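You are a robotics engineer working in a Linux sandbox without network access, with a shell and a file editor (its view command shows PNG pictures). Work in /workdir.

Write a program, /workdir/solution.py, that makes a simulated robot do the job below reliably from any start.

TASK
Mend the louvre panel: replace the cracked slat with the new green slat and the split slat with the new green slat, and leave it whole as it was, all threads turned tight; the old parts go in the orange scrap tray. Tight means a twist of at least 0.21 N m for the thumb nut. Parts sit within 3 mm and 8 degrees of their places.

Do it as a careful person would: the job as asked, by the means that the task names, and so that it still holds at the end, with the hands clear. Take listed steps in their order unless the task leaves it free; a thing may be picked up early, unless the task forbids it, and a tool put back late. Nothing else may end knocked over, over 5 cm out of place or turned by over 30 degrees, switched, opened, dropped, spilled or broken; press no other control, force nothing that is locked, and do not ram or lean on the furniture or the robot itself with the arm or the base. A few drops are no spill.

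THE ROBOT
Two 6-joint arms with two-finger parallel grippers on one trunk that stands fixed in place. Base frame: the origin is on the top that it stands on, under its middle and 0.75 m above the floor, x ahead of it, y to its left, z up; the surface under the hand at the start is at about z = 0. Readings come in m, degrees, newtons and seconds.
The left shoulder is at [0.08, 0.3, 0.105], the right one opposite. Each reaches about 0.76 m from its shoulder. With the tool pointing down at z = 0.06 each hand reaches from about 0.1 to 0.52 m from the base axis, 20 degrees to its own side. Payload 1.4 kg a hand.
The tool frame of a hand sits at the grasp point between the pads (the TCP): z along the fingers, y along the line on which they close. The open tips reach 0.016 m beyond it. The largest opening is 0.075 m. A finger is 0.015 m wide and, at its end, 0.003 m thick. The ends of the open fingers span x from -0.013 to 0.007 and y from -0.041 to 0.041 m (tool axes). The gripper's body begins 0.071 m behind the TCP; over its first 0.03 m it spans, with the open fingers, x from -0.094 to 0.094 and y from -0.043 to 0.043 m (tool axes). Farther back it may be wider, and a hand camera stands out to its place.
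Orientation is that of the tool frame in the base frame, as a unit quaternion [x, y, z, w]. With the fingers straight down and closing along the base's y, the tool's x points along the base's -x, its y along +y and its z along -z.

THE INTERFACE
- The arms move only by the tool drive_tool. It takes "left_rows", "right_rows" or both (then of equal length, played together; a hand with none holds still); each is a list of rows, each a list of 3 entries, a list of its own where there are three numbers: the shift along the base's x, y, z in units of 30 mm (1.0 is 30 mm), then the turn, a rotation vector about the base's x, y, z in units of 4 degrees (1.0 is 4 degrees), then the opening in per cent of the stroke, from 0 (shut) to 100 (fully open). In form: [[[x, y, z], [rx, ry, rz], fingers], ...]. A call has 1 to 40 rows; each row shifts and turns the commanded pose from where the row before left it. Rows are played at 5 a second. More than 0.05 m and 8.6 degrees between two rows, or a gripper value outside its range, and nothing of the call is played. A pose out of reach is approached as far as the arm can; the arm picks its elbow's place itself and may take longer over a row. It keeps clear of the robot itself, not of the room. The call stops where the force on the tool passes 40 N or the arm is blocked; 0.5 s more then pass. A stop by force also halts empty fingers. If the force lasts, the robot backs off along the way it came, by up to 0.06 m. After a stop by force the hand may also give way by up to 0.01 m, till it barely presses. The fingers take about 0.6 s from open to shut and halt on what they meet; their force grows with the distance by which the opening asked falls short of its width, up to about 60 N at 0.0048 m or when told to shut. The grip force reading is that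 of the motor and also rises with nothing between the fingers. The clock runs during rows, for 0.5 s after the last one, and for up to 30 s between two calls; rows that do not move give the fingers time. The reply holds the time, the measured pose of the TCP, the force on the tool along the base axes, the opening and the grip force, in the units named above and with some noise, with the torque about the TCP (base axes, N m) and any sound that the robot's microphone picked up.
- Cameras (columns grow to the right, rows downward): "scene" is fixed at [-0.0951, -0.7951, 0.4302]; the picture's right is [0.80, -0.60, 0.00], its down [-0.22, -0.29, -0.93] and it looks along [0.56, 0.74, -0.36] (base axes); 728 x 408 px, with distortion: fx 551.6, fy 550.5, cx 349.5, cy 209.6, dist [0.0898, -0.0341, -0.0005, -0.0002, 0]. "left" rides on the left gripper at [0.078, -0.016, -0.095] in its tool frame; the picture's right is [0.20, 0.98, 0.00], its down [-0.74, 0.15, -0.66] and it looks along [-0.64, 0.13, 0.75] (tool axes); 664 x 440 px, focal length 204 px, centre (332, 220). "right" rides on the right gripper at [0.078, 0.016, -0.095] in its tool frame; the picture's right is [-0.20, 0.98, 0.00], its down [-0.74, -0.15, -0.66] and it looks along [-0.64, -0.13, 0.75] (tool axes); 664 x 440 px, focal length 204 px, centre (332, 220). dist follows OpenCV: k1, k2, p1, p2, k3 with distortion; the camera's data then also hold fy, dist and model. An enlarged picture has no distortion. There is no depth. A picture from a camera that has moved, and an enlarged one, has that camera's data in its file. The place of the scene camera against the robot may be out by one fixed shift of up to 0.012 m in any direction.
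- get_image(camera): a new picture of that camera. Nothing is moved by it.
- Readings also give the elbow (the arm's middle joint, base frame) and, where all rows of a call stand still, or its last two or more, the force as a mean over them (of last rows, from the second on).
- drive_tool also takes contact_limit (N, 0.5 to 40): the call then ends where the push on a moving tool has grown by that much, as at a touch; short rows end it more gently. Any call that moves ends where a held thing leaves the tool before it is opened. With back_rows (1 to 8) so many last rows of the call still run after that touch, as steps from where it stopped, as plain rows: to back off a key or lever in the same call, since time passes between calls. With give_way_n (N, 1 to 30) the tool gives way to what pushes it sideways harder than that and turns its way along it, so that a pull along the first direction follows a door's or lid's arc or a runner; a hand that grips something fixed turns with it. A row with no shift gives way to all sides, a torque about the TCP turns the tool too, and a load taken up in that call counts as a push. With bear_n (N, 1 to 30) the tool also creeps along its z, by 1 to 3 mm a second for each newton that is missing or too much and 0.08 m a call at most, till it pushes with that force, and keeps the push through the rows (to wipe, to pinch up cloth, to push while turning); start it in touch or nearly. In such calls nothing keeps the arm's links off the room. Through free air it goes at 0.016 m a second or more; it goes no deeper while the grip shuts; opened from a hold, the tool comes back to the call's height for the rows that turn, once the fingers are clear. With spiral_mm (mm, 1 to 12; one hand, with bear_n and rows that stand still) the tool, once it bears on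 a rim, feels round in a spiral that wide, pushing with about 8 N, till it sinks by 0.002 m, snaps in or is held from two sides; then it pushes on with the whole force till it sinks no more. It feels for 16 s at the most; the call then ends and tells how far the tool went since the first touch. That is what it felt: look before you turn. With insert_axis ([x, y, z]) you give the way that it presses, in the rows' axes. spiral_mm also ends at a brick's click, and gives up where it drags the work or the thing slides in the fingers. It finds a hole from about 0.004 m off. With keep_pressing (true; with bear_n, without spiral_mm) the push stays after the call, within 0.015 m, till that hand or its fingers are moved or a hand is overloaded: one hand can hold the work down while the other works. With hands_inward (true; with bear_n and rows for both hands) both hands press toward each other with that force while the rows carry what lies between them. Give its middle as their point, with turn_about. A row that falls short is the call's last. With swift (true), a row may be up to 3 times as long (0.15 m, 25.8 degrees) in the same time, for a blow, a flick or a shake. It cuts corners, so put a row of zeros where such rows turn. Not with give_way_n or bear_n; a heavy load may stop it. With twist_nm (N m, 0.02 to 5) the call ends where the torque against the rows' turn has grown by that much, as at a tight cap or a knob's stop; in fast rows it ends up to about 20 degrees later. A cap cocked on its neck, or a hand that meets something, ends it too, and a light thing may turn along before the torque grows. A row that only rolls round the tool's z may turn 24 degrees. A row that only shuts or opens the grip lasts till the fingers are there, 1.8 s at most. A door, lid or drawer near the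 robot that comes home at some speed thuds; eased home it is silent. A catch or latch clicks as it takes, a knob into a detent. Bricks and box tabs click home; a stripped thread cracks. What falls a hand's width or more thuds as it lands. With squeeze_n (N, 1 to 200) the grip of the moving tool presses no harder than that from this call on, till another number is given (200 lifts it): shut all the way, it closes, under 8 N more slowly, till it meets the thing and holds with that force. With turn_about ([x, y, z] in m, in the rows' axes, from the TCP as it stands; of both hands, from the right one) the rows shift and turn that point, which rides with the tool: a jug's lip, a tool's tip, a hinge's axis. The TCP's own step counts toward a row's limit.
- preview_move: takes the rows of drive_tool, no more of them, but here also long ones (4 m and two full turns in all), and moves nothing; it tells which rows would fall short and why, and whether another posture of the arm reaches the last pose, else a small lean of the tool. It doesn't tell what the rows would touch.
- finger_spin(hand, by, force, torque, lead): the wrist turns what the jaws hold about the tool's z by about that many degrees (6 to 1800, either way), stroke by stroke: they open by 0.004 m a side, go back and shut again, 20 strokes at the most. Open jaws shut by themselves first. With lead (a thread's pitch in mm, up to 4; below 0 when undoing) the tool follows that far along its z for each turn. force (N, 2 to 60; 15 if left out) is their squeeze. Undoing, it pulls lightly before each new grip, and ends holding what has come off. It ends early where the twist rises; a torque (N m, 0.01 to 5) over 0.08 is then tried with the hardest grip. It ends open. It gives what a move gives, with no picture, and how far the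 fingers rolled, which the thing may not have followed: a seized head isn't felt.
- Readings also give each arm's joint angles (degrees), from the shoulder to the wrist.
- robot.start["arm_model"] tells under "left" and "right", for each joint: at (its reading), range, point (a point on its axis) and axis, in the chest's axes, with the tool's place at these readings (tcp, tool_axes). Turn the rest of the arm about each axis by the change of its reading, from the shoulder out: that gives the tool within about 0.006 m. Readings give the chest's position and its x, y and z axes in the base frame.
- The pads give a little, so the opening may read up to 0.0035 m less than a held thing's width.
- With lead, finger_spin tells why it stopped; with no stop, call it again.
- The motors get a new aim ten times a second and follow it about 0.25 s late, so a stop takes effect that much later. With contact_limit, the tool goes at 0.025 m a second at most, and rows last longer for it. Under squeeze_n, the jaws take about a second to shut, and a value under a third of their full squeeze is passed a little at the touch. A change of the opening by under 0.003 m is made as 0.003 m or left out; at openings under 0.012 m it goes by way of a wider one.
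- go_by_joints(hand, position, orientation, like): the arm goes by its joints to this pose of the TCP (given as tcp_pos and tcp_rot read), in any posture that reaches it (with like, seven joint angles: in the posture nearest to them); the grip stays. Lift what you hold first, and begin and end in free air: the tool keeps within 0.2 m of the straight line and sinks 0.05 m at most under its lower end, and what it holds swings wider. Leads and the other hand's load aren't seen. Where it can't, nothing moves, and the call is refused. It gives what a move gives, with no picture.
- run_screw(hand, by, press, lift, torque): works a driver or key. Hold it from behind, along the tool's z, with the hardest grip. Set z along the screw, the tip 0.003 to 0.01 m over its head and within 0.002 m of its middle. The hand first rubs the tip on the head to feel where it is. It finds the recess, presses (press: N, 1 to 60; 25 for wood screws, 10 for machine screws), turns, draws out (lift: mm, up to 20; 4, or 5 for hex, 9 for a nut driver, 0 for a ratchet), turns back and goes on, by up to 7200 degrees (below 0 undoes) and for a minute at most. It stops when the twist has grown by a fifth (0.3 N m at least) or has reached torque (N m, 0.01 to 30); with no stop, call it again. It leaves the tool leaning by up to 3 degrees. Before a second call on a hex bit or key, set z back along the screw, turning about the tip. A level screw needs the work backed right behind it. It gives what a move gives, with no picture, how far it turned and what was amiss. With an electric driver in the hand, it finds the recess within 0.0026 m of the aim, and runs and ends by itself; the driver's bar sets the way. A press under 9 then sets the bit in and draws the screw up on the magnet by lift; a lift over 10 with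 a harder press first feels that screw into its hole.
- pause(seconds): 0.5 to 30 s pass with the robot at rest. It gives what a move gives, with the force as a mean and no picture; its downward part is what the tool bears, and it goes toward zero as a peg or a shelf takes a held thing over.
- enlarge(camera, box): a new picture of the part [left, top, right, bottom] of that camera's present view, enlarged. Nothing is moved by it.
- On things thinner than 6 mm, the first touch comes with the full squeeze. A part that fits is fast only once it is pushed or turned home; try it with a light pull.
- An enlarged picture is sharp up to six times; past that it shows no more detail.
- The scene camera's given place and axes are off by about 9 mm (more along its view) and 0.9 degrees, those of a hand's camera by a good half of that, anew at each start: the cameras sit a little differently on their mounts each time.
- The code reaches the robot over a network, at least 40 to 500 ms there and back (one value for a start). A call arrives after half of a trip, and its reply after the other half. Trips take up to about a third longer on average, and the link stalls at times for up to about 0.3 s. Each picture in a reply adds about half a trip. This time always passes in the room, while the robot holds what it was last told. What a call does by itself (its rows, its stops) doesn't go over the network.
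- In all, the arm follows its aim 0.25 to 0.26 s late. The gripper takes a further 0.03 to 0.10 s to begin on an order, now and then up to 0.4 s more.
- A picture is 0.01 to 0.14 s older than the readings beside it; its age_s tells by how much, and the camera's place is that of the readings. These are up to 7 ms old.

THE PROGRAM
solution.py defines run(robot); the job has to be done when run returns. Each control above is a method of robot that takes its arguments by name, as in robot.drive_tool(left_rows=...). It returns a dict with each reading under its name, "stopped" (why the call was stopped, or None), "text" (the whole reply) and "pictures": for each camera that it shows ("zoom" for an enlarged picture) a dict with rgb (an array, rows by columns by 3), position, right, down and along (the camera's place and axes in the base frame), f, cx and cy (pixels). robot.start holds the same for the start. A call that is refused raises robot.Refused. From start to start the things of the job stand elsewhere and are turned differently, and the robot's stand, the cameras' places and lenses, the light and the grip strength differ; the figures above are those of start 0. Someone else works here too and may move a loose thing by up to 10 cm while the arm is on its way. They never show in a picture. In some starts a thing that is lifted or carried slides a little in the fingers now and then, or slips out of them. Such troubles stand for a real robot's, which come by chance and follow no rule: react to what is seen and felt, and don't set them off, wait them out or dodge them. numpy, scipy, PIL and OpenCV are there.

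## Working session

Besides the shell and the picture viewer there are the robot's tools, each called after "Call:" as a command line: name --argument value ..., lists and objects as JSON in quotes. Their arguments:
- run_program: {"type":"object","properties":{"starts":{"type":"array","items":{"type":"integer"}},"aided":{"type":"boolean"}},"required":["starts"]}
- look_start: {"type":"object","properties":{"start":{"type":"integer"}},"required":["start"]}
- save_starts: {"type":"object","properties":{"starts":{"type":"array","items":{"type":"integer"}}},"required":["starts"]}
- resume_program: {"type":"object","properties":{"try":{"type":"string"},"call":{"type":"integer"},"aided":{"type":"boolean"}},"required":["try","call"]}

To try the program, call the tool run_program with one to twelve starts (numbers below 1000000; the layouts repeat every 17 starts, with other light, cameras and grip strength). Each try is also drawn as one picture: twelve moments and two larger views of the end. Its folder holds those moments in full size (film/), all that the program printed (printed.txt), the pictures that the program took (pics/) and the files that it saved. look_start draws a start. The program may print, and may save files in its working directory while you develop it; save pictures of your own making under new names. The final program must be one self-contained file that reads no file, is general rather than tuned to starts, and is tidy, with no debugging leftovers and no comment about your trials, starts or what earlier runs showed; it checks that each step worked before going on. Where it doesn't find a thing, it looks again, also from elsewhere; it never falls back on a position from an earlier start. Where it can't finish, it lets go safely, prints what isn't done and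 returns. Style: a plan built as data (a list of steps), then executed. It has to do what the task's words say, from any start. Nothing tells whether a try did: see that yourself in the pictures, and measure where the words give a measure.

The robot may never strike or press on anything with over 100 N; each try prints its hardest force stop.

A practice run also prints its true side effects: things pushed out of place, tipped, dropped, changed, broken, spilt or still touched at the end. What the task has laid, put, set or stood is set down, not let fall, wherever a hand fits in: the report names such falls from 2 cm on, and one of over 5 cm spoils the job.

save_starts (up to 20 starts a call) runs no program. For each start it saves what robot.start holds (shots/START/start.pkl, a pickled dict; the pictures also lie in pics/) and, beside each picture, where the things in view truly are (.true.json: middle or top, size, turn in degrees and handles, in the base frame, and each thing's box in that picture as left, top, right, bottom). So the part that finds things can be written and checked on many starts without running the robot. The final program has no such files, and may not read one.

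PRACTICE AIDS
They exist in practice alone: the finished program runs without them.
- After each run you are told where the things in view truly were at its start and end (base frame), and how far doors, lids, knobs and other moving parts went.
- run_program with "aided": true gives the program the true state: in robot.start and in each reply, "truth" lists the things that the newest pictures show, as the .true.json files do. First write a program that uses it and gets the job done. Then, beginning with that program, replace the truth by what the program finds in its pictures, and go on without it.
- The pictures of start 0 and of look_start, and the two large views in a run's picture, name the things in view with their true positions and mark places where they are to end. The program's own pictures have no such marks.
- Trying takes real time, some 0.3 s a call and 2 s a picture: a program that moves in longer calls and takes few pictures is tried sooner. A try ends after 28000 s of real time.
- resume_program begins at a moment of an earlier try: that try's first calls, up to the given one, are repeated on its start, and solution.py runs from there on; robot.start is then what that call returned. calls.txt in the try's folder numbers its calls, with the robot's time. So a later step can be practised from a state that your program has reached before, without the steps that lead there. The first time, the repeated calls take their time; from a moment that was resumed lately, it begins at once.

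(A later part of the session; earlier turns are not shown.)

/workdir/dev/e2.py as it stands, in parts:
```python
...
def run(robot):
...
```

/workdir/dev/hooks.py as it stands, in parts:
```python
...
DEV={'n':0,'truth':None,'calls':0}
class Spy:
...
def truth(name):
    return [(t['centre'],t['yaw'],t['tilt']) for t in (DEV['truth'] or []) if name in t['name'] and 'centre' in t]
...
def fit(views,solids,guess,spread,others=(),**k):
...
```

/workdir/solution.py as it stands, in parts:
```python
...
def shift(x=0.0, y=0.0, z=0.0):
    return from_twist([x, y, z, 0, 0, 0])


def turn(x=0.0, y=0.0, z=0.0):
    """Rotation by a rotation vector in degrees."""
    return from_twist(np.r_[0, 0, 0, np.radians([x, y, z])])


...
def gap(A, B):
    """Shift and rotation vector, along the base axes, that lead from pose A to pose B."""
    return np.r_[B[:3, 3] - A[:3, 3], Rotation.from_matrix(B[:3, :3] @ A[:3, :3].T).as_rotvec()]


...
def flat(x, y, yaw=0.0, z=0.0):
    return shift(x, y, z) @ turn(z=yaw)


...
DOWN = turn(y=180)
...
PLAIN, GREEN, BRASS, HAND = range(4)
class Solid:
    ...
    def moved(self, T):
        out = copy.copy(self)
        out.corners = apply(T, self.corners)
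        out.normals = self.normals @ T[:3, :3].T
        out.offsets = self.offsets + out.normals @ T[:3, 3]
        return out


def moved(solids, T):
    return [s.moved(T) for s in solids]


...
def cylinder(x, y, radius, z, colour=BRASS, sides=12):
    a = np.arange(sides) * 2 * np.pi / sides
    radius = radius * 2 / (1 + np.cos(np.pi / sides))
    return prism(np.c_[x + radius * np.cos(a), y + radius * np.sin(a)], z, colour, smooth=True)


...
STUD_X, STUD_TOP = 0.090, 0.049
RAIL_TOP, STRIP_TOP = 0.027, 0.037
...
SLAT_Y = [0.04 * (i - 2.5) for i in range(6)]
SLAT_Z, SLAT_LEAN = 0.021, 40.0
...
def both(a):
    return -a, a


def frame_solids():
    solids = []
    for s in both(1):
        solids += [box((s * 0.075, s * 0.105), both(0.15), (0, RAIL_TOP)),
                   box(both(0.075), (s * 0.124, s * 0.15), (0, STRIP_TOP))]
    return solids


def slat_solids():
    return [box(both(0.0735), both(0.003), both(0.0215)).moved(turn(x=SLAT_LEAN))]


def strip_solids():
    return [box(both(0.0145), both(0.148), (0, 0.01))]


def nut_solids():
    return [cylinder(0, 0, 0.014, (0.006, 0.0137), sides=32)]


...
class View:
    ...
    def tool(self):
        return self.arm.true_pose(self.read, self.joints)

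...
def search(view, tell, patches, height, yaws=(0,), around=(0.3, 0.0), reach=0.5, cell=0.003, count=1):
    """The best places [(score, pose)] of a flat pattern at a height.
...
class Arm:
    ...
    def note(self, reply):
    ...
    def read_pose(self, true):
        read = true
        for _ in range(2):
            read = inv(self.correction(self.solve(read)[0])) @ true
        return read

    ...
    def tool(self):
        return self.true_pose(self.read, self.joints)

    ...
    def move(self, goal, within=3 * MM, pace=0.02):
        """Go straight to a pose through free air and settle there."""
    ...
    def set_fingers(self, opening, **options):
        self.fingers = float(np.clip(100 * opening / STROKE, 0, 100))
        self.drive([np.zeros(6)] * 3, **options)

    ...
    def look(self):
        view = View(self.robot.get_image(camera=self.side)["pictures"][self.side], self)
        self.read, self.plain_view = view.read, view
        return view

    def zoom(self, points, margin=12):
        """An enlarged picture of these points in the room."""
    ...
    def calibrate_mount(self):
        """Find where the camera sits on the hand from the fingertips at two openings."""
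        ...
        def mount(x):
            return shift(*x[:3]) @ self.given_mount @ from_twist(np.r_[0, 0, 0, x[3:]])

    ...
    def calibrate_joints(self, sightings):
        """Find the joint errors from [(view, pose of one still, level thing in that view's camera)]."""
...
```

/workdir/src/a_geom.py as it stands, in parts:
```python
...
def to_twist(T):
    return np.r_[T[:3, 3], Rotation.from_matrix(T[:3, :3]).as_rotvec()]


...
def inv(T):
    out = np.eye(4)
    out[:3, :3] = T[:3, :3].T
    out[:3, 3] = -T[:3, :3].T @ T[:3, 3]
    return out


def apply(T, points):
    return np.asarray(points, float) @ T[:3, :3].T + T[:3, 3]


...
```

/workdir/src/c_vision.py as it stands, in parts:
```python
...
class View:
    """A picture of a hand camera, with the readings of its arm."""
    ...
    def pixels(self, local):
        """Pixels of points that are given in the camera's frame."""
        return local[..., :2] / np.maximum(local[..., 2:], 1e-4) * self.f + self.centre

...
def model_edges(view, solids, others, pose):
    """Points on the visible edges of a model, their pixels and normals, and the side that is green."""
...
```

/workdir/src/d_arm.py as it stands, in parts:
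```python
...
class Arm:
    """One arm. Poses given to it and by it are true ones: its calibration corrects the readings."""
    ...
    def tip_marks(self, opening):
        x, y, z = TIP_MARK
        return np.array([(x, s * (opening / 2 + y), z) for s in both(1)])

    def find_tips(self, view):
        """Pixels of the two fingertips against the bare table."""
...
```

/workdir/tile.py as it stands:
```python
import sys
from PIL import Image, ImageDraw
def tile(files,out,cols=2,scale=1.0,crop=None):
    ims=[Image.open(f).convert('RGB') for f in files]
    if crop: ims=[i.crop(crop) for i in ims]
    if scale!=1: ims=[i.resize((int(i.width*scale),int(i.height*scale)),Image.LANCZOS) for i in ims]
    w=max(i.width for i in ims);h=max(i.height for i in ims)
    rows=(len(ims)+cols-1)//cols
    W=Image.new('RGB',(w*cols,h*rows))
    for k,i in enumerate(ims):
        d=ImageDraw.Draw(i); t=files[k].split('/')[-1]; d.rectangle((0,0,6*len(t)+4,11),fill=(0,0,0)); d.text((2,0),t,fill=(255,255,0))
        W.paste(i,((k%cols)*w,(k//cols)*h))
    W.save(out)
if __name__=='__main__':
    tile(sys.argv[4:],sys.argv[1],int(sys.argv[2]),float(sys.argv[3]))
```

```bash
cd /workdir; grep -v '^left_\|^chest' runs/005_start5/printed.txt | cut -c1-260 | head -60; python3 tile.py tmp/a.png 2 1 $(ls runs/005_start5/pics/*_zoom.png | tail -5) $(ls runs/005_start5/pics/*_right.png | tail -1)
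```

```text
0.6557647585868835 [324.0 -167.0 0.0 | 0.00 0.00 -12.00]
   fit [2] 14 [323.4 -169.4 3.4 | 1.79 1.14 -10.58] moved [-0.0 -2.5 3.4 | 1.66 1.32 1.42] 0.86
mount False [0.0 0.0 0.0 | 0.00 0.00 0.00]
   fit [10] 14 [326.2 -179.5 0.7 | -0.09 0.04 -10.63] moved [-4.7 -1.6 0.7 | -0.09 0.03 -0.02] 0.86
[324.6 -182.1 0.0 | 0.00 0.00 -12.14] 0.6921414565545297 [-0.08 -0.74  1.75 -0.84  2.08  1.44 -0.   -0.16 -0.54  0.27  0.    0.06]
   fit [12] 14 [329.6 -176.4 1.4 | 0.08 0.23 -12.05] moved [3.7 6.6 1.4 | 0.06 0.23 0.08] 0.82
[323.6 -181.7 0.0 | 0.00 0.00 -15.73] 1.0958415992326451 [ 0.29 -0.96  2.11 -0.91  2.12  5.41 -0.06 -0.01 -0.48  0.24  0.02  0.02]
   fit [14] 14 [324.6 -176.0 3.2 | -0.62 -3.06 -15.92] moved [-0.6 5.8 3.2 | -0.20 -3.10 -0.19] 0.35
[324.9 -165.2 0.0 | 0.00 0.00 -11.36] 2.7581596841593834 [ 2.51  1.36  0.34 -1.08  1.93  3.21 -0.1   1.04 -0.17  0.09 -0.01  0.12]
   fit [16] 14 [325.2 -160.5 -5.8 | -0.40 0.35 -11.72] moved [-0.7 4.7 -5.8 | -0.43 0.30 -0.37] 0.85
[323.3 -168.0 0.0 | 0.00 0.00 -10.33] 2.9538877668117483 [ 2.2   0.29  0.88 -0.98  1.85  1.82 -0.08  0.27 -0.1   0.16  0.01  0.06]
   fit [18] 14 [318.4 -165.3 -3.7 | -0.09 2.52 -9.25] moved [-5.3 1.7 -3.7 | -0.32 2.49 1.08] 0.72
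[323.0 -171.5 0.0 | 0.00 0.00 -9.43] 3.3157452119931023 [ 1.65 -0.25  1.37 -1.03  1.82  0.39 -0.09  0.5   0.01  0.41 -0.24  0.07]
   fit [20] 14 [321.2 -174.5 -5.9 | -0.48 0.51 -9.23] moved [-1.3 -3.3 -5.9 | -0.52 0.47 0.21] 0.87
[319.1 -169.1 0.0 | 0.00 0.00 -8.24] 3.246010790875463 [ 2.36 -0.65  1.87 -1.03  1.79 -0.05 -0.02  0.65 -0.23  0.22  0.34  0.06]
   fit [22] 14 [316.7 -168.5 -0.4 | 0.43 0.28 -8.23] moved [-2.4 0.3 -0.4 | 0.41 0.31 0.01] 0.78
[319.5 -169.8 0.0 | 0.00 0.00 -8.18] 3.1533898494525205 [ 2.27 -0.52  1.71 -1.01  1.91 -0.22 -0.07  0.65 -0.16  0.13  0.51  0.06]
[([0.236, -0.154, 0.032], -99.0, 0), ([0.413, -0.183, 0.032], -99.0, 0)]
   fit [28] 14 [319.0 -171.3 0.3 | 0.50 0.04 -8.35] moved [-0.3 -1.5 0.3 | 0.49 0.07 -0.18] 0.89
   fit [29] 1 [229.3 -158.6 37.9 | 0.50 0.05 -8.35] moved [-0.6 -0.1 0.5 | 0.01 0.02 -0.00] 1.00
   fit [37] 14 [318.3 -172.1 0.4 | 0.57 0.08 -8.35] moved [-0.6 -0.9 0.1 | 0.07 0.05 0.00] 0.92
tool [-89.1 1.2 58.2 | 0.13 0.13 -0.12]
call 38
STATE ([0.039693854224917946, -0.009145293099000747, 0.029927943203325428, -0.017564695683710427, 0.03328210421626512, -0.003921515781399387, -0.0012027734878985287, 0.011367373380981531, -0.0027624162063946646, 0.0022963354562090988, 0.008946208118264288, 0.0
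   #39 finger_spin fingers rolled: -360.0 | strokes: 5
clock: 112.1
right_tcp_pos: [0.2339, -0.1558, 0.0618]
right_tcp_rot: [0.12, 0.992, 0.016, -0.016]
right_ft_force: [-0.3, -0.2, -0.4]
right_mean force: [0.07, 0.03, -0.05]
right_torque: [0.0, -0.01, 0.01]
right_opening: 0.0745
right_grasp_force: 0.1
right_joint angles: [30.0, -1.4, 0.0, 121.0, 60.9, 87.4, 43.8]
right_elbow: [0.0721, -0.293, 0.3689]
fingers rolled: -360.0
strokes: 5
   fit [40] 14 [316.9 -174.2 0.7 | 0.66 0.12 -7.31] moved [-1.0 -2.3 0.3 | 0.09 0.06 1.04] 0.88
tool [-91.0 7.4 56.5 | -0.15 0.46 -4.12] [([0.235, -0.158, 0.045], -100.0, 0), ([0.413, -0.185, 0.044], -98.0, 0)] [([0.33, -0.172, 0.025], -98.0, 0)]
   #42 finger_spin fingers rolled: -360.0 | strokes: 4
clock: 182.9
right_tcp_pos: [0.2322, -0.1558, 0.0577]
right_tcp_rot: [0.151, 0.988, 0.018, -0.021]
right_ft_force: [0.0, -0.1, -0.4]
right_mean force: [0.34, 0.18, 0.18]
right_torque: [-0.04, 0.0, 0.03]
right_opening: 0.0745
right_grasp_force: 0.0
right_joint angles: [29.4, -1.7, 0.0, 122.3, 60.0, 86.8, 46.8]
right_elbow: [0.0708, -0.2941, 0.3688]
fingers rolled: -360.0
strokes: 4
   fit [43] 14 [316.4 -174.8 0.1 | 0.83 0.43 -7.21] moved [-0.4 -0.6 -0.5 | 0.15 0.32 0.10] 0.84
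tool [-92.1 7.9 52.0 | -0.03 0.63 -7.83] [([0.235, -0.159, 0.046], -101.0, 0), ([0.413, -0.185, 0.044], -98.0, 0)] [([0.329, -0.173, 0.025], -98.0, 0)]
   #45 finger_spin fingers rolled: -341.0 | strokes: 4
clock: 260.2
right_tcp_pos: [0.2317, -0.1569, 0.0538]
right_tcp_rot: [0.954, -0.297, -0.025, -0.013]
right_ft_force: [-0.8, -0.2, 0.6]
right_mean force: [-0.05, 0.02, -0.16]
```

View /workdir/tmp/a.png

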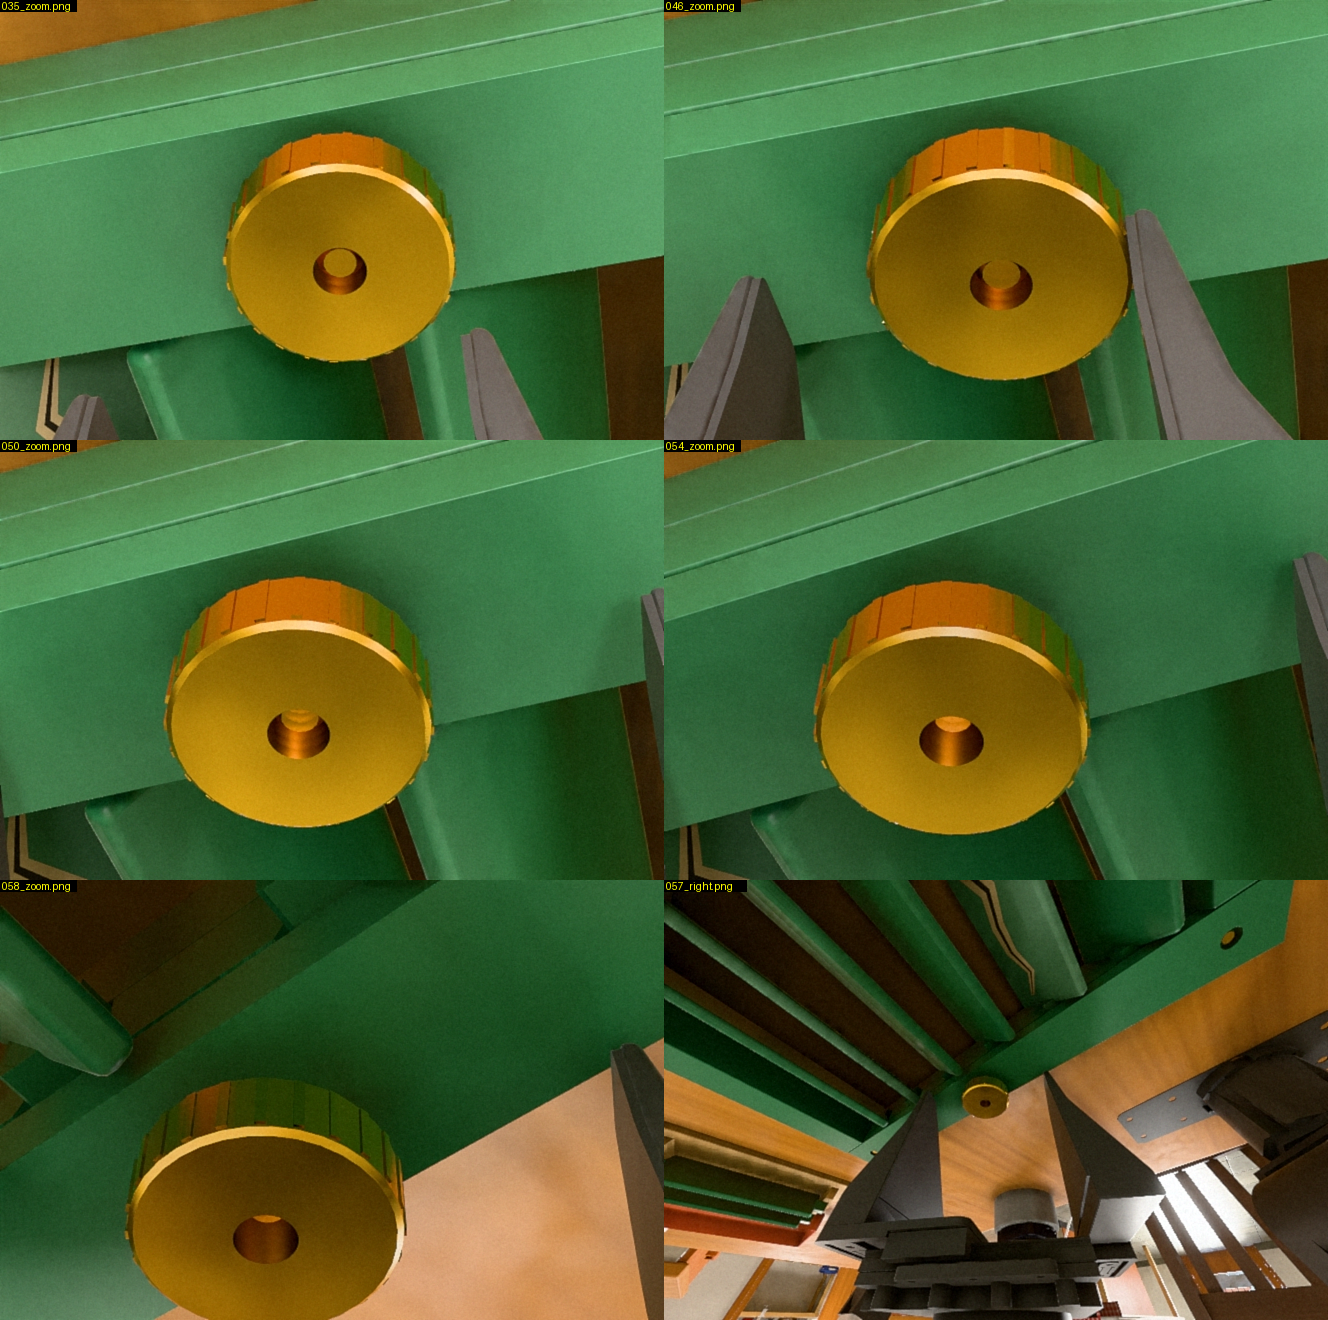

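```bash
cd /workdir; ls runs/005_start5/*.pkl | head -4; cat > dev/off.py <<'EOF'
"""offline helpers: load the sources and saved views"""
import glob,pickle,sys
src=''.join(open(f).read() for f in sorted(glob.glob('/workdir/src/*.py')))
exec(compile(src,'src','exec'))
np.set_printoptions(precision=4,suppress=True,linewidth=170)
class R0:
    def __init__(s,n): s.start=pickle.load(open(f'/workdir/shots/{n%17}/start.pkl','rb'))
def load(run,n):
    d=pickle.load(open(f'/workdir/runs/{run}/v{n:04d}.pkl','rb'))
    a=Arm(R0(int(run.split('start')[1].split('_')[0])),d['side']);a.joints=d['joints'];a.opening=d['opening'];a.errors=d['errors'];a.mount=d['mount'];a.given_mount=d['given']
    rgb=cv2.imdecode(np.frombuffer(d['png'],np.uint8),1)[...,::-1].copy()
    v=View(dict(d['pic'],rgb=rgb),a);v.rgb=rgb;v.truth=d['truth'];v.n=n;a.read=v.read
    return v
def fmt(T):
    t=to_twist(T); return '[%.1f %.1f %.1f | %.2f %.2f %.2f]'%(*(t[:3]*1000),*np.degrees(t[3:]))
def fmt6(t): return '[%.1f %.1f %.1f | %.2f %.2f %.2f]'%(*(t[:3]*1000),*np.degrees(t[3:]))
def overlay(view,solids,pose,others=(),sc=2,im=None):
    if im is None: im=cv2.resize(view.rgb,None,fx=sc,fy=sc,interpolation=cv2.INTER_CUBIC)
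    _,px,_,g=model_edges(view,solids,others,pose)
    for (u,v),s in zip(px*sc,g): cv2.circle(im,(int(u),int(v)),1 if sc>1 else 0,(255,255,255) if s else (255,0,255),-1)
    return im
def save(f,im): cv2.imwrite(f,np.ascontiguousarray(im[...,::-1]))
def grid(ims,cols):
    ims=list(ims)
    while len(ims)%cols: ims.append(ims[0]*0)
    return np.vstack([np.hstack(ims[i:i+cols]) for i in range(0,len(ims),cols)])
EOF
cat > dev/t5.py <<'EOF'
exec(open('/workdir/dev/off.py').read())
fs=sorted(glob.glob('runs/005_start5/v*.pkl'))[:4];ims=[]
for f in fs:
    v=load('005_start5',int(f[-8:-4]));im=v.rgb.copy()
    print(v.f,v.opening,v.pixels(apply(inv(v.arm.mount),v.arm.tip_marks(v.opening))),v.arm.find_tips(v) if v.f>300 else '');ims.append(im)
save('tmp/a.png',grid(ims,2))
EOF
python3 dev/t5.py
```

```text
runs/005_start5/v0002.pkl
runs/005_start5/v0004.pkl
runs/005_start5/v0006.pkl
runs/005_start5/v0008.pkl
204.1 0.0749 [[273.5291 204.5061]
 [392.5922 184.0773]] 
204.1 0.0749 [[273.5291 204.5061]
 [392.5922 184.0773]] 
753.0 0.0297 [[232.6483 236.3358]
 [417.4527 204.6272]] [[195.0448 264.5821]
 [379.9173 234.2266]]
753.0 0.0749 [[112.5793 256.9371]
 [551.8469 181.568 ]] None
```

View /workdir/tmp/a.png

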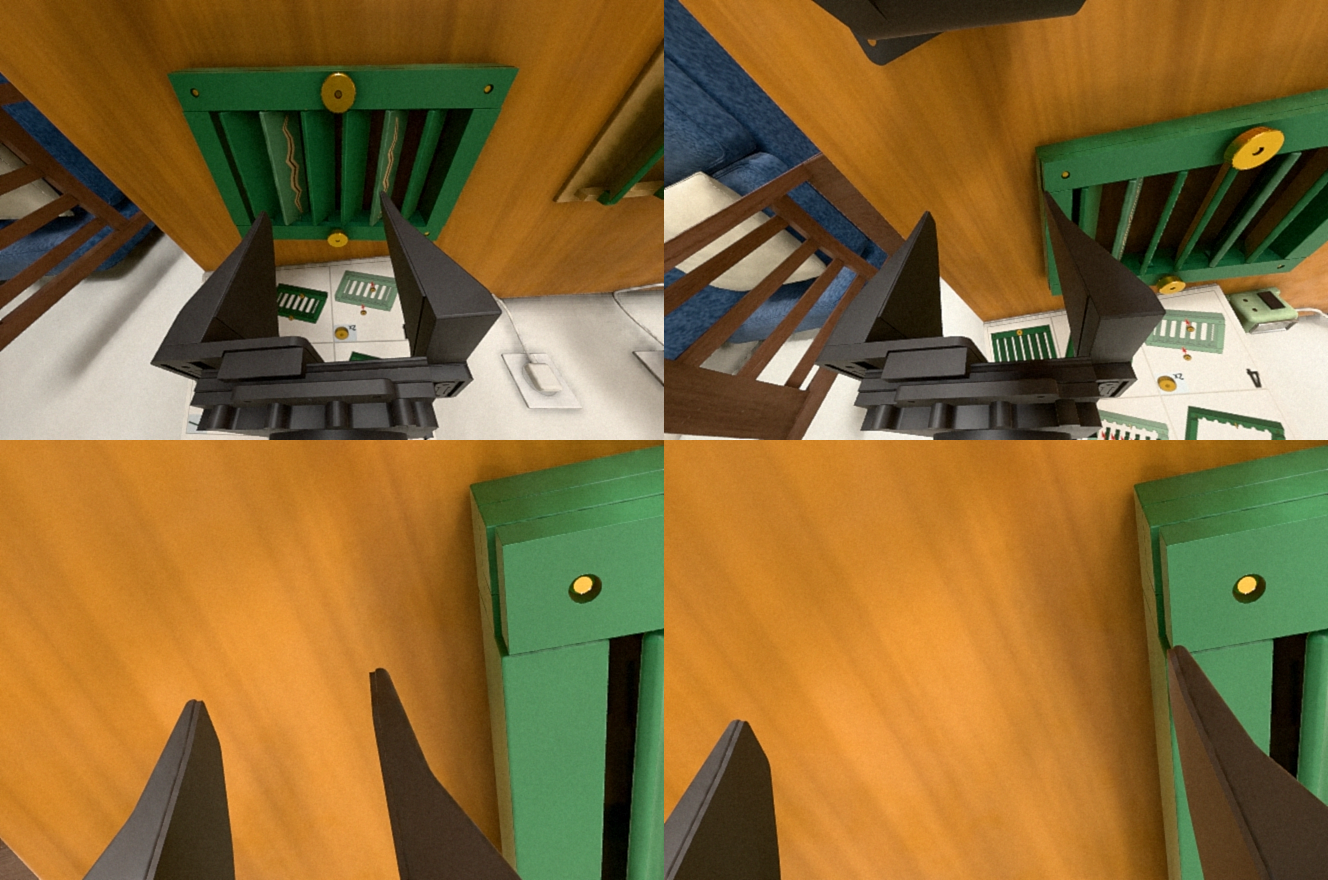

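```bash
cd /workdir; cat > dev/e2.py <<'EOF'
def whole(nuts=(-1,1)):
    S=frame_solids()
    for y in SLAT_Y: S+=moved(slat_solids(),shift(0,y,SLAT_Z))
    for s in both(1): S+=moved(strip_solids(),shift(s*STUD_X,0,RAIL_TOP))
    for s in nuts: S+=moved(nut_solids(),shift(s*STUD_X,0,STRIP_TOP))
    return S
def calibrate(a):
    a.move(flat(.28,-.17,0,.16)@DOWN,within=.01)
    v=a.look()
    (sc,F),=search(v,is_green,[(.125,.17,-1),(.105,.15,1),(.075,.124,0)],STRIP_TOP,np.arange(-40,41,4),(.33,-.17),.15)
    print(sc,fmt(F))
    F,q=fit([v],whole(),F,(20,20,20,5,5,5),reaches=(15,8,3,1.5))
    S=[(v,inv(v.camera)@F)]
    a.move(F@flat(-.04,-.225,0,.12)@DOWN,within=.01)
    a.move(F@flat(-.04,-.225,0,.07)@DOWN,within=.01)
    print('mount',a.calibrate_mount(),fmt6(gap(a.given_mount,a.mount)))
    a.move(F@flat(-.04,-.225,0,.12)@DOWN,within=.01)
    F,m=a.calibrate_joints(S)
    for p,yaw,roll in (((-.09,-.02,.11),-20,0),((-.08,0,.11),90,0),((.07,0,.10),80,0),((.07,0,.10),0,0),((0,.10,.12),0,35),((0,-.06,.12),0,35),((-.04,.08,.14),0,0)):
        a.move(F@flat(p[0],p[1],yaw,p[2])@turn(x=roll)@DOWN,within=.01)
        v=a.look(); G,q=fit([v],whole(),F,(10,10,10,3,3,3),reaches=(10,5,3,1.5))
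        S.append((v,inv(v.camera)@G)); F,m=a.calibrate_joints(S); print(fmt(F),m,np.degrees(a.errors).round(2))
    print(truth('strip'))
    return F
def rows_along(a,poses,fingers):
    reads=[a.read_pose(p) for p in poses]
    return [[list(s[:3]/.03),list(np.degrees(s[3:])/4),fingers] for s in (gap(p,q) for p,q in zip(reads,reads[1:]))]
def still(f): return [[[0,0,0],[0,0,0],f]]
def run(robot):
    robot=Spy(robot); a=Arm(robot,'right'); t0=time.time()
    F=calibrate(a)
    for s in (-1,):
        a.set_fingers(.038)
        N=F@shift(s*STUD_X,0,0); y0=-45
        a.move(N@flat(0,0,y0,.085)@DOWN,within=.002)
        v=a.look(); F,q=fit([v],whole(),F,(3,3,3,1,1,1))
        N=F@shift(s*STUD_X,0,0)
        a.move(N@flat(0,0,y0,.0595)@DOWN,within=.0007,pace=.005)
        v=a.look(); F,q=fit([v],whole(),F,(3,3,3,1,1,1)); print('tool',fmt(inv(F)@a.tool@inv(DOWN)))
        z=a.zoom(apply(N,[(-.02,-.02,.04),(.02,.02,.04)]))
        print('call',DEV['calls'],time.time()-t0,DEV['clock'])
        print('STATE',repr((a.errors.tolist(),a.mount.tolist(),a.given_mount.tolist(),F.tolist())))
        for i in range(14):
            N=F@shift(s*STUD_X,0,0); zz=.0595+.0005*i
            a.move(N@flat(0,0,y0,zz)@DOWN,within=.0012,pace=.005)
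            n1,n2=((22,12) if i<3 else (15,9) if i<8 else (10,8))
            rows=still(0)+rows_along(a,[N@flat(0,0,y0+180*u,zz+.0005*u)@DOWN for u in np.linspace(0,1,n1+1)],0)+still(0)+still(a.fingers)
            rows+=rows_along(a,[N@flat(0,0,y0+180*u,zz+.0005)@DOWN for u in np.linspace(1,0,n2+1)],a.fingers)+still(a.fingers)
            t1=time.time()
            r=a.note(robot.drive_tool(right_rows=rows,swift=True)); print('stroke',i,r['clock'],r['stopped'],'real %.1f'%(time.time()-t1))
            v=a.look(); F,q=fit([v],whole((1,)),F,(5,5,3,1,1,5),others=moved([cylinder(s*STUD_X,0,.016,(.037,.06),HAND)],F)); print('tool',fmt(inv(F)@a.tool@inv(DOWN)),truth('nut'),truth('frame'))
        z=a.zoom(apply(N,[(-.02,-.02,.04),(.02,.02,.04)]))
        print('call',DEV['calls'],time.time()-t0,DEV['clock'])
        print('STATE',repr((a.errors.tolist(),a.mount.tolist(),a.given_mount.tolist(),F.tolist())))
EOF
cat src/[a-d]_*.py dev/hooks.py dev/e2.py > solution.py
```

```text
(no output)
```

Call:
run_program --starts '[5]' --aided true

```text
start 5: the program ran to its end; ended at 157 s after 79 calls; force stops 0; side effects: none; picture: runs/006_start5/film.png
truly, at the start (base frame, m): green louvre frame middle [0.33, -0.169, 0.025], turned -99.0 degrees; green slat middle [0.341, -0.07, 0.021], turned -99.0 degrees; green slat middle [0.33, 0.225, 0.03], turned -91.0 degrees; green slat middle [0.328, -0.149, 0.021], turned -99.0 degrees; green slat middle [0.321, -0.188, 0.021], turned -99.0 degrees; green slat middle [0.329, 0.163, 0.03], turned -91.0 degrees; green slat middle [0.308, -0.267, 0.021], turned -99.0 degrees; cover strip middle [0.236, -0.154, 0.032], turned -99.0 degrees; cover strip middle [0.413, -0.183, 0.032], turned -99.0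 degrees; thumb nut middle [0.236, -0.154, 0.044], turned -99.0 degrees; thumb nut middle [0.413, -0.183, 0.044], turned -99.0 degrees; cracked slat middle [0.334, -0.109, 0.021], turned -99.0 degrees; split slat middle [0.315, -0.228, 0.021], turned -99.0 degrees; orange scrap tray top [0.333, 0.362, 0.004], turned -88.0 degrees; orange scrap tray middle [0.333, 0.362, 0.015], turned -88.0 degrees; slat rest middle [0.33, 0.194, 0.012], turned -91.0 degrees
truly, at the end (base frame, m): green louvre frame middle [0.33, -0.17, 0.025], turned -99.0 degrees; green slat middle [0.34, -0.07, 0.021], turned -99.0 degrees; green slat middle [0.33, 0.225, 0.03], turned -91.0 degrees; green slat middle [0.327, -0.149, 0.021], turned -99.0 degrees; green slat middle [0.321, -0.189, 0.021], turned -99.0 degrees; green slat middle [0.329, 0.163, 0.03], turned -91.0 degrees; green slat middle [0.309, -0.268, 0.021], turned -99.0 degrees; cover strip middle [0.235, -0.155, 0.032], turned -99.0 degrees; cover strip middle [0.413, -0.183, 0.032], turned -99.0 degrees; thumb nut middle [0.236, -0.155, 0.05], turned -105.0 degrees; thumb nut middle [0.413, -0.183, 0.044], turned -99.0 degrees; cracked slat middle [0.334, -0.11, 0.021], turned -99.0 degrees; split slat middle [0.315, -0.228, 0.021], turned -99.0 degrees; orange scrap tray top [0.333, 0.362, 0.004], turned -88.0 degrees; orange scrap tray middle [0.333, 0.362, 0.015], turned -88.0 degrees; slat rest middle [0.33, 0.194, 0.012], turned -91.0 degrees
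 -10.20] moved [0.1 0.3 0.1 | -0.09 -0.00 0.04] 0.74
tool [-90.0 -0.2 64.6 | 0.16 0.09 -45.31] [([0.235, -0.155, 0.049], -104.0, 0), ([0.413, -0.183, 0.044], -99.0, 0)] [([0.33, -0.17, 0.025], -99.0, 0)]
stroke 10 136.0 None real 14.2
   fit [68] 13 [324.3 -175.0 0.5 | 0.01 0.08 -10.23] moved [-0.0 -0.6 -0.6 | -0.03 -0.06 -0.03] 0.76
tool [-89.7 0.7 65.1 | -0.07 -0.12 -44.67] [([0.236, -0.155, 0.05], 76.0, 0), ([0.413, -0.183, 0.044], -99.0, 0)] [([0.33, -0.17, 0.025], -99.0, 0)]
stroke 11 143.6 None real 15.4
   fit [72] 13 [324.5 -175.1 0.7 | 0.11 0.14 -10.20] moved [0.2 -0.0 0.3 | 0.10 0.06 0.03] 0.74
tool [-89.6 -1.2 65.0 | -0.07 0.08 -45.22] [([0.236, -0.155, 0.05], -103.0, 0), ([0.413, -0.183, 0.044], -99.0, 0)] [([0.33, -0.17, 0.025], -99.0, 0)]
stroke 12 150.3 None real 14.5
   fit [75] 13 [324.3 -174.9 0.9 | -0.11 0.13 -10.16] moved [-0.3 0.1 0.1 | -0.22 -0.03 0.04] 0.73
tool [-89.8 0.7 66.6 | 0.24 0.09 -44.80] [([0.236, -0.155, 0.05], 77.0, 0), ([0.413, -0.183, 0.044], -99.0, 0)] [([0.33, -0.17, 0.025], -99.0, 0)]
stroke 13 157.0 None real 16.1
   fit [78] 13 [324.0 -175.2 0.9 | 0.26 0.23 -10.02] moved [-0.2 -0.4 -0.0 | 0.36 0.14 0.14] 0.76
tool [-89.1 -0.4 65.7 | -0.14 -0.26 -45.41] [([0.236, -0.155, 0.05], -105.0, 0), ([0.413, -0.183, 0.044], -99.0, 0)] [([0.33, -0.17, 0.025], -99.0, 0)]
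call 79 359.5100529193878 157.0
STATE ([-0.0003619341540741307, -0.007128544007687685, 0.008890585674387209, -0.0009894477401597437, 0.035039247646842984, -0.011967093681444444, -0.0026709880622975317, 0.0041096342317502935, -0.0006697193504781423, 0.0015160621958056866, 0.0015095237335982512, 0.0009896458971617597], [[-0.20085868670400328, -0.7390640046367648, -0.6429931453956657, 0.0798959332430394], [0.9796190378711568, -0.15051305992442968, -0.1330126288461893, 0.02279923590073782], [0.0015259803183929315, -0.6566050683953434, 0.7542330246956932, -0.0911047796770927], [0.0, 0.0, 0.0, 1.0]], [[-0.20164289355883092, -0.7387053386015406, -0.6431598294349592, 0.07821131487342714], [0.9794585796380901, -0.15139662488094122, -0.13319141394247155, 0.015832757169392198], [0.0010169810997367142, -0.6568055151231933, 0.7540593352337729, -0.09513424213281299], [0.0, 0.0, 0.0, 1.0]], [[0.9847527295113981, 0.17392200420219978, 0.0036329291402478108, 0.32401871599371695], [-0.17390370467751465, 0.9847506630336087, -0.004861394275087286, -0.17524379276113564], [-0.004423032815153442, 0.004155491445303309, 0.9999815841662101, 0.0008582038883367662], [0.0, 0.0, 0.0, 1.0]])
```

```bash
cd /workdir; cut -c1-220 runs/006_start5/printed.txt
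```

```text
0.65543532371521 [321.0 -167.0 0.0 | 0.00 0.00 -12.00]
   fit [2] 14 [323.5 -169.3 3.4 | 1.80 1.16 -10.59] moved [2.9 -1.7 3.4 | 1.67 1.34 1.41] 0.87
mount True [1.7 7.0 4.0 | 0.03 0.02 -0.05]
   fit [12] 14 [326.7 -173.4 0.3 | -0.01 0.08 -10.56] moved [-0.2 -0.3 0.3 | -0.02 0.07 -0.02] 0.91
[325.7 -173.8 0.0 | 0.00 0.00 -10.42] 0.18780896671612093 [-0.   -0.42  0.34  0.01  2.13 -0.12 -0.    0.01 -0.05  0.05 -0.   -0.01]
   fit [14] 14 [324.6 -173.1 1.0 | 0.05 -0.04 -10.56] moved [-1.2 0.5 1.0 | 0.05 -0.03 -0.13] 0.85
[323.7 -174.8 0.0 | 0.00 0.00 -10.27] 0.29162126367272556 [ 0.   -0.83  0.84 -0.03  2.12 -0.4  -0.11  0.08 -0.06  0.03 -0.01  0.09]
   fit [16] 14 [324.4 -175.3 0.9 | -0.26 -0.24 -10.31] moved [0.8 -0.4 0.9 | -0.23 -0.27 -0.04] 0.81
[324.6 -174.5 0.0 | 0.00 0.00 -10.41] 0.3844575794923178 [-0.01 -0.55  0.69 -0.05  2.04 -0.33 -0.2   0.22 -0.11  0.02  0.    0.11]
   fit [18] 14 [324.1 -174.2 0.3 | -0.28 0.04 -10.72] moved [-0.5 0.2 0.3 | -0.28 0.02 -0.30] 0.82
[325.3 -174.1 0.0 | 0.00 0.00 -10.41] 0.449871640887934 [-0.   -0.39  0.46 -0.06  1.99 -0.43 -0.32  0.17 -0.04  0.03  0.01  0.08]
   fit [20] 14 [324.0 -172.1 0.5 | 0.09 0.26 -10.25] moved [-1.7 1.7 0.5 | 0.07 0.26 0.16] 0.82
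[325.3 -174.0 0.0 | 0.00 0.00 -10.25] 0.5070718699747738 [-0.02 -0.39  0.47 -0.07  1.97 -0.59 -0.31  0.2  -0.    0.13 -0.42  0.08]
   fit [22] 14 [324.4 -175.7 -2.0 | -0.73 0.07 -10.04] moved [-0.5 -1.8 -2.0 | -0.73 0.01 0.21] 0.85
[324.8 -173.6 0.0 | 0.00 0.00 -10.05] 0.6274567136798873 [-0.01 -0.42  0.51 -0.06  1.95 -0.68 -0.14  0.23 -0.02  0.09  0.03  0.06]
   fit [24] 14 [324.2 -172.5 -0.2 | 0.32 0.16 -10.04] moved [-0.8 1.0 -0.2 | 0.30 0.19 0.01] 0.81
[324.9 -173.7 0.0 | 0.00 0.00 -10.06] 0.6379526116920997 [-0.02 -0.41  0.51 -0.06  2.01 -0.69 -0.15  0.24 -0.04  0.09  0.09  0.06]
[([0.236, -0.154, 0.032], -99.0, 0), ([0.413, -0.183, 0.032], -99.0, 0)]
   fit [27] 14 [324.6 -174.4 0.6 | 0.02 0.08 -10.40] moved [-0.2 -0.7 0.6 | 0.01 0.08 -0.34] 0.79
   fit [31] 14 [323.9 -173.7 0.7 | 0.05 -0.05 -10.22] moved [-0.8 0.5 0.1 | 0.04 -0.12 0.17] 0.79
tool [-88.8 -0.7 59.8 | -0.10 0.05 -45.47]
call 32 55.237966775894165 44.0
STATE ([-0.0003619341540741307, -0.007128544007687685, 0.008890585674387209, -0.0009894477401597437, 0.035039247646842984, -0.011967093681444444, -0.0026709880622975317, 0.0041096342317502935, -0.0006697193504781423, 0.0
stroke 0 55.8 None real 26.6
   fit [37] 13 [324.4 -174.6 1.0 | 0.08 -0.02 -10.37] moved [0.6 -0.8 0.2 | 0.03 0.03 -0.14] 0.80
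tool [-90.4 0.8 60.0 | -0.00 -0.25 -44.46] [([0.236, -0.154, 0.045], 79.0, 0), ([0.413, -0.183, 0.044], -99.0, 0)] [([0.33, -0.17, 0.025], -99.0, 0)]
stroke 1 66.7 None real 26.8
   fit [41] 13 [324.3 -174.7 1.4 | 0.06 0.15 -10.20] moved [-0.1 -0.1 0.4 | -0.03 0.16 0.17] 0.74
tool [-90.0 -1.1 59.3 | 0.06 0.15 -45.43] [([0.236, -0.155, 0.045], -101.0, 0), ([0.413, -0.183, 0.044], -99.0, 0)] [([0.33, -0.17, 0.025], -99.0, 0)]
stroke 2 76.6 None real 25.7
   fit [44] 13 [324.4 -174.9 0.8 | 0.06 0.06 -10.22] moved [0.2 -0.1 -0.5 | 0.00 -0.08 -0.02] 0.82
tool [-90.1 0.6 61.3 | 0.04 -0.07 -44.88] [([0.235, -0.155, 0.046], 79.0, 0), ([0.413, -0.183, 0.044], -99.0, 0)] [([0.33, -0.17, 0.025], -99.0, 0)]
stroke 3 84.6 None real 21.1
   fit [47] 13 [324.6 -174.6 1.0 | 0.05 0.01 -10.23] moved [0.2 0.3 0.2 | -0.00 -0.05 -0.01] 0.76
tool [-89.4 -0.4 61.8 | 0.04 0.09 -45.29] [([0.236, -0.155, 0.046], -102.0, 0), ([0.413, -0.183, 0.044], -99.0, 0)] [([0.33, -0.17, 0.025], -99.0, 0)]
stroke 4 92.5 None real 20.3
   fit [50] 13 [324.6 -174.7 0.6 | -0.12 0.02 -10.34] moved [0.0 -0.1 -0.4 | -0.17 -0.01 -0.11] 0.73
tool [-90.6 -0.2 62.8 | 0.17 0.12 -44.55] [([0.236, -0.155, 0.047], 78.0, 0), ([0.413, -0.183, 0.044], -99.0, 0)] [([0.33, -0.17, 0.025], -99.0, 0)]
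stroke 5 100.3 None real 18.6
   fit [53] 13 [324.5 -174.8 1.2 | -0.07 -0.02 -10.35] moved [-0.1 -0.2 0.6 | 0.06 -0.03 -0.01] 0.82
tool [-89.9 0.6 62.2 | 0.08 -0.09 -44.88] [([0.236, -0.155, 0.047], -103.0, 0), ([0.413, -0.183, 0.044], -99.0, 0)] [([0.33, -0.17, 0.025], -99.0, 0)]
stroke 6 108.2 None real 21.1
   fit [56] 13 [324.5 -174.7 0.8 | 0.16 0.04 -10.27] moved [-0.0 0.1 -0.4 | 0.22 0.08 0.07] 0.78
tool [-89.5 -0.8 63.3 | -0.43 -0.22 -45.32] [([0.236, -0.155, 0.048], 78.0, 0), ([0.413, -0.183, 0.044], -99.0, 0)] [([0.33, -0.17, 0.025], -99.0, 0)]
stroke 7 116.1 None real 20.2
   fit [59] 13 [324.5 -174.8 0.8 | -0.01 -0.03 -10.28] moved [-0.1 -0.1 0.1 | -0.16 -0.08 -0.01] 0.74
tool [-90.1 0.6 63.8 | 0.22 0.06 -44.73] [([0.236, -0.155, 0.048], -102.0, 0), ([0.413, -0.183, 0.044], -99.0, 0)] [([0.33, -0.17, 0.025], -99.0, 0)]
stroke 8 122.6 None real 15.4
   fit [62] 13 [324.3 -174.7 0.9 | 0.14 0.13 -10.24] moved [-0.2 0.0 0.1 | 0.13 0.17 0.04] 0.73
tool [-90.2 -0.2 63.2 | -0.02 -0.14 -45.06] [([0.236, -0.155, 0.049], 76.0, 0), ([0.413, -0.183, 0.044], -99.0, 0)] [([0.33, -0.17, 0.025], -99.0, 0)]
stroke 9 129.3 None real 14.1
   fit [65] 13 [324.4 -174.4 1.0 | 0.05 0.14 -10.20] moved [0.1 0.3 0.1 | -0.09 -0.00 0.04] 0.74
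tool [-90.0 -0.2 64.6 | 0.16 0.09 -45.31] [([0.235, -0.155, 0.049], -104.0, 0), ([0.413, -0.183, 0.044], -99.0, 0)] [([0.33, -0.17, 0.025], -99.0, 0)]
stroke 10 136.0 None real 14.2
   fit [68] 13 [324.3 -175.0 0.5 | 0.01 0.08 -10.23] moved [-0.0 -0.6 -0.6 | -0.03 -0.06 -0.03] 0.76
tool [-89.7 0.7 65.1 | -0.07 -0.12 -44.67] [([0.236, -0.155, 0.05], 76.0, 0), ([0.413, -0.183, 0.044], -99.0, 0)] [([0.33, -0.17, 0.025], -99.0, 0)]
stroke 11 143.6 None real 15.4
   fit [72] 13 [324.5 -175.1 0.7 | 0.11 0.14 -10.20] moved [0.2 -0.0 0.3 | 0.10 0.06 0.03] 0.74
tool [-89.6 -1.2 65.0 | -0.07 0.08 -45.22] [([0.236, -0.155, 0.05], -103.0, 0), ([0.413, -0.183, 0.044], -99.0, 0)] [([0.33, -0.17, 0.025], -99.0, 0)]
stroke 12 150.3 None real 14.5
   fit [75] 13 [324.3 -174.9 0.9 | -0.11 0.13 -10.16] moved [-0.3 0.1 0.1 | -0.22 -0.03 0.04] 0.73
tool [-89.8 0.7 66.6 | 0.24 0.09 -44.80] [([0.236, -0.155, 0.05], 77.0, 0), ([0.413, -0.183, 0.044], -99.0, 0)] [([0.33, -0.17, 0.025], -99.0, 0)]
stroke 13 157.0 None real 16.1
   fit [78] 13 [324.0 -175.2 0.9 | 0.26 0.23 -10.02] moved [-0.2 -0.4 -0.0 | 0.36 0.14 0.14] 0.76
tool [-89.1 -0.4 65.7 | -0.14 -0.26 -45.41] [([0.236, -0.155, 0.05], -105.0, 0), ([0.413, -0.183, 0.044], -99.0, 0)] [([0.33, -0.17, 0.025], -99.0, 0)]
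call 79 359.5100529193878 157.0
STATE ([-0.0003619341540741307, -0.007128544007687685, 0.008890585674387209, -0.0009894477401597437, 0.035039247646842984, -0.011967093681444444, -0.0026709880622975317, 0.0041096342317502935, -0.0006697193504781423, 0.0
```

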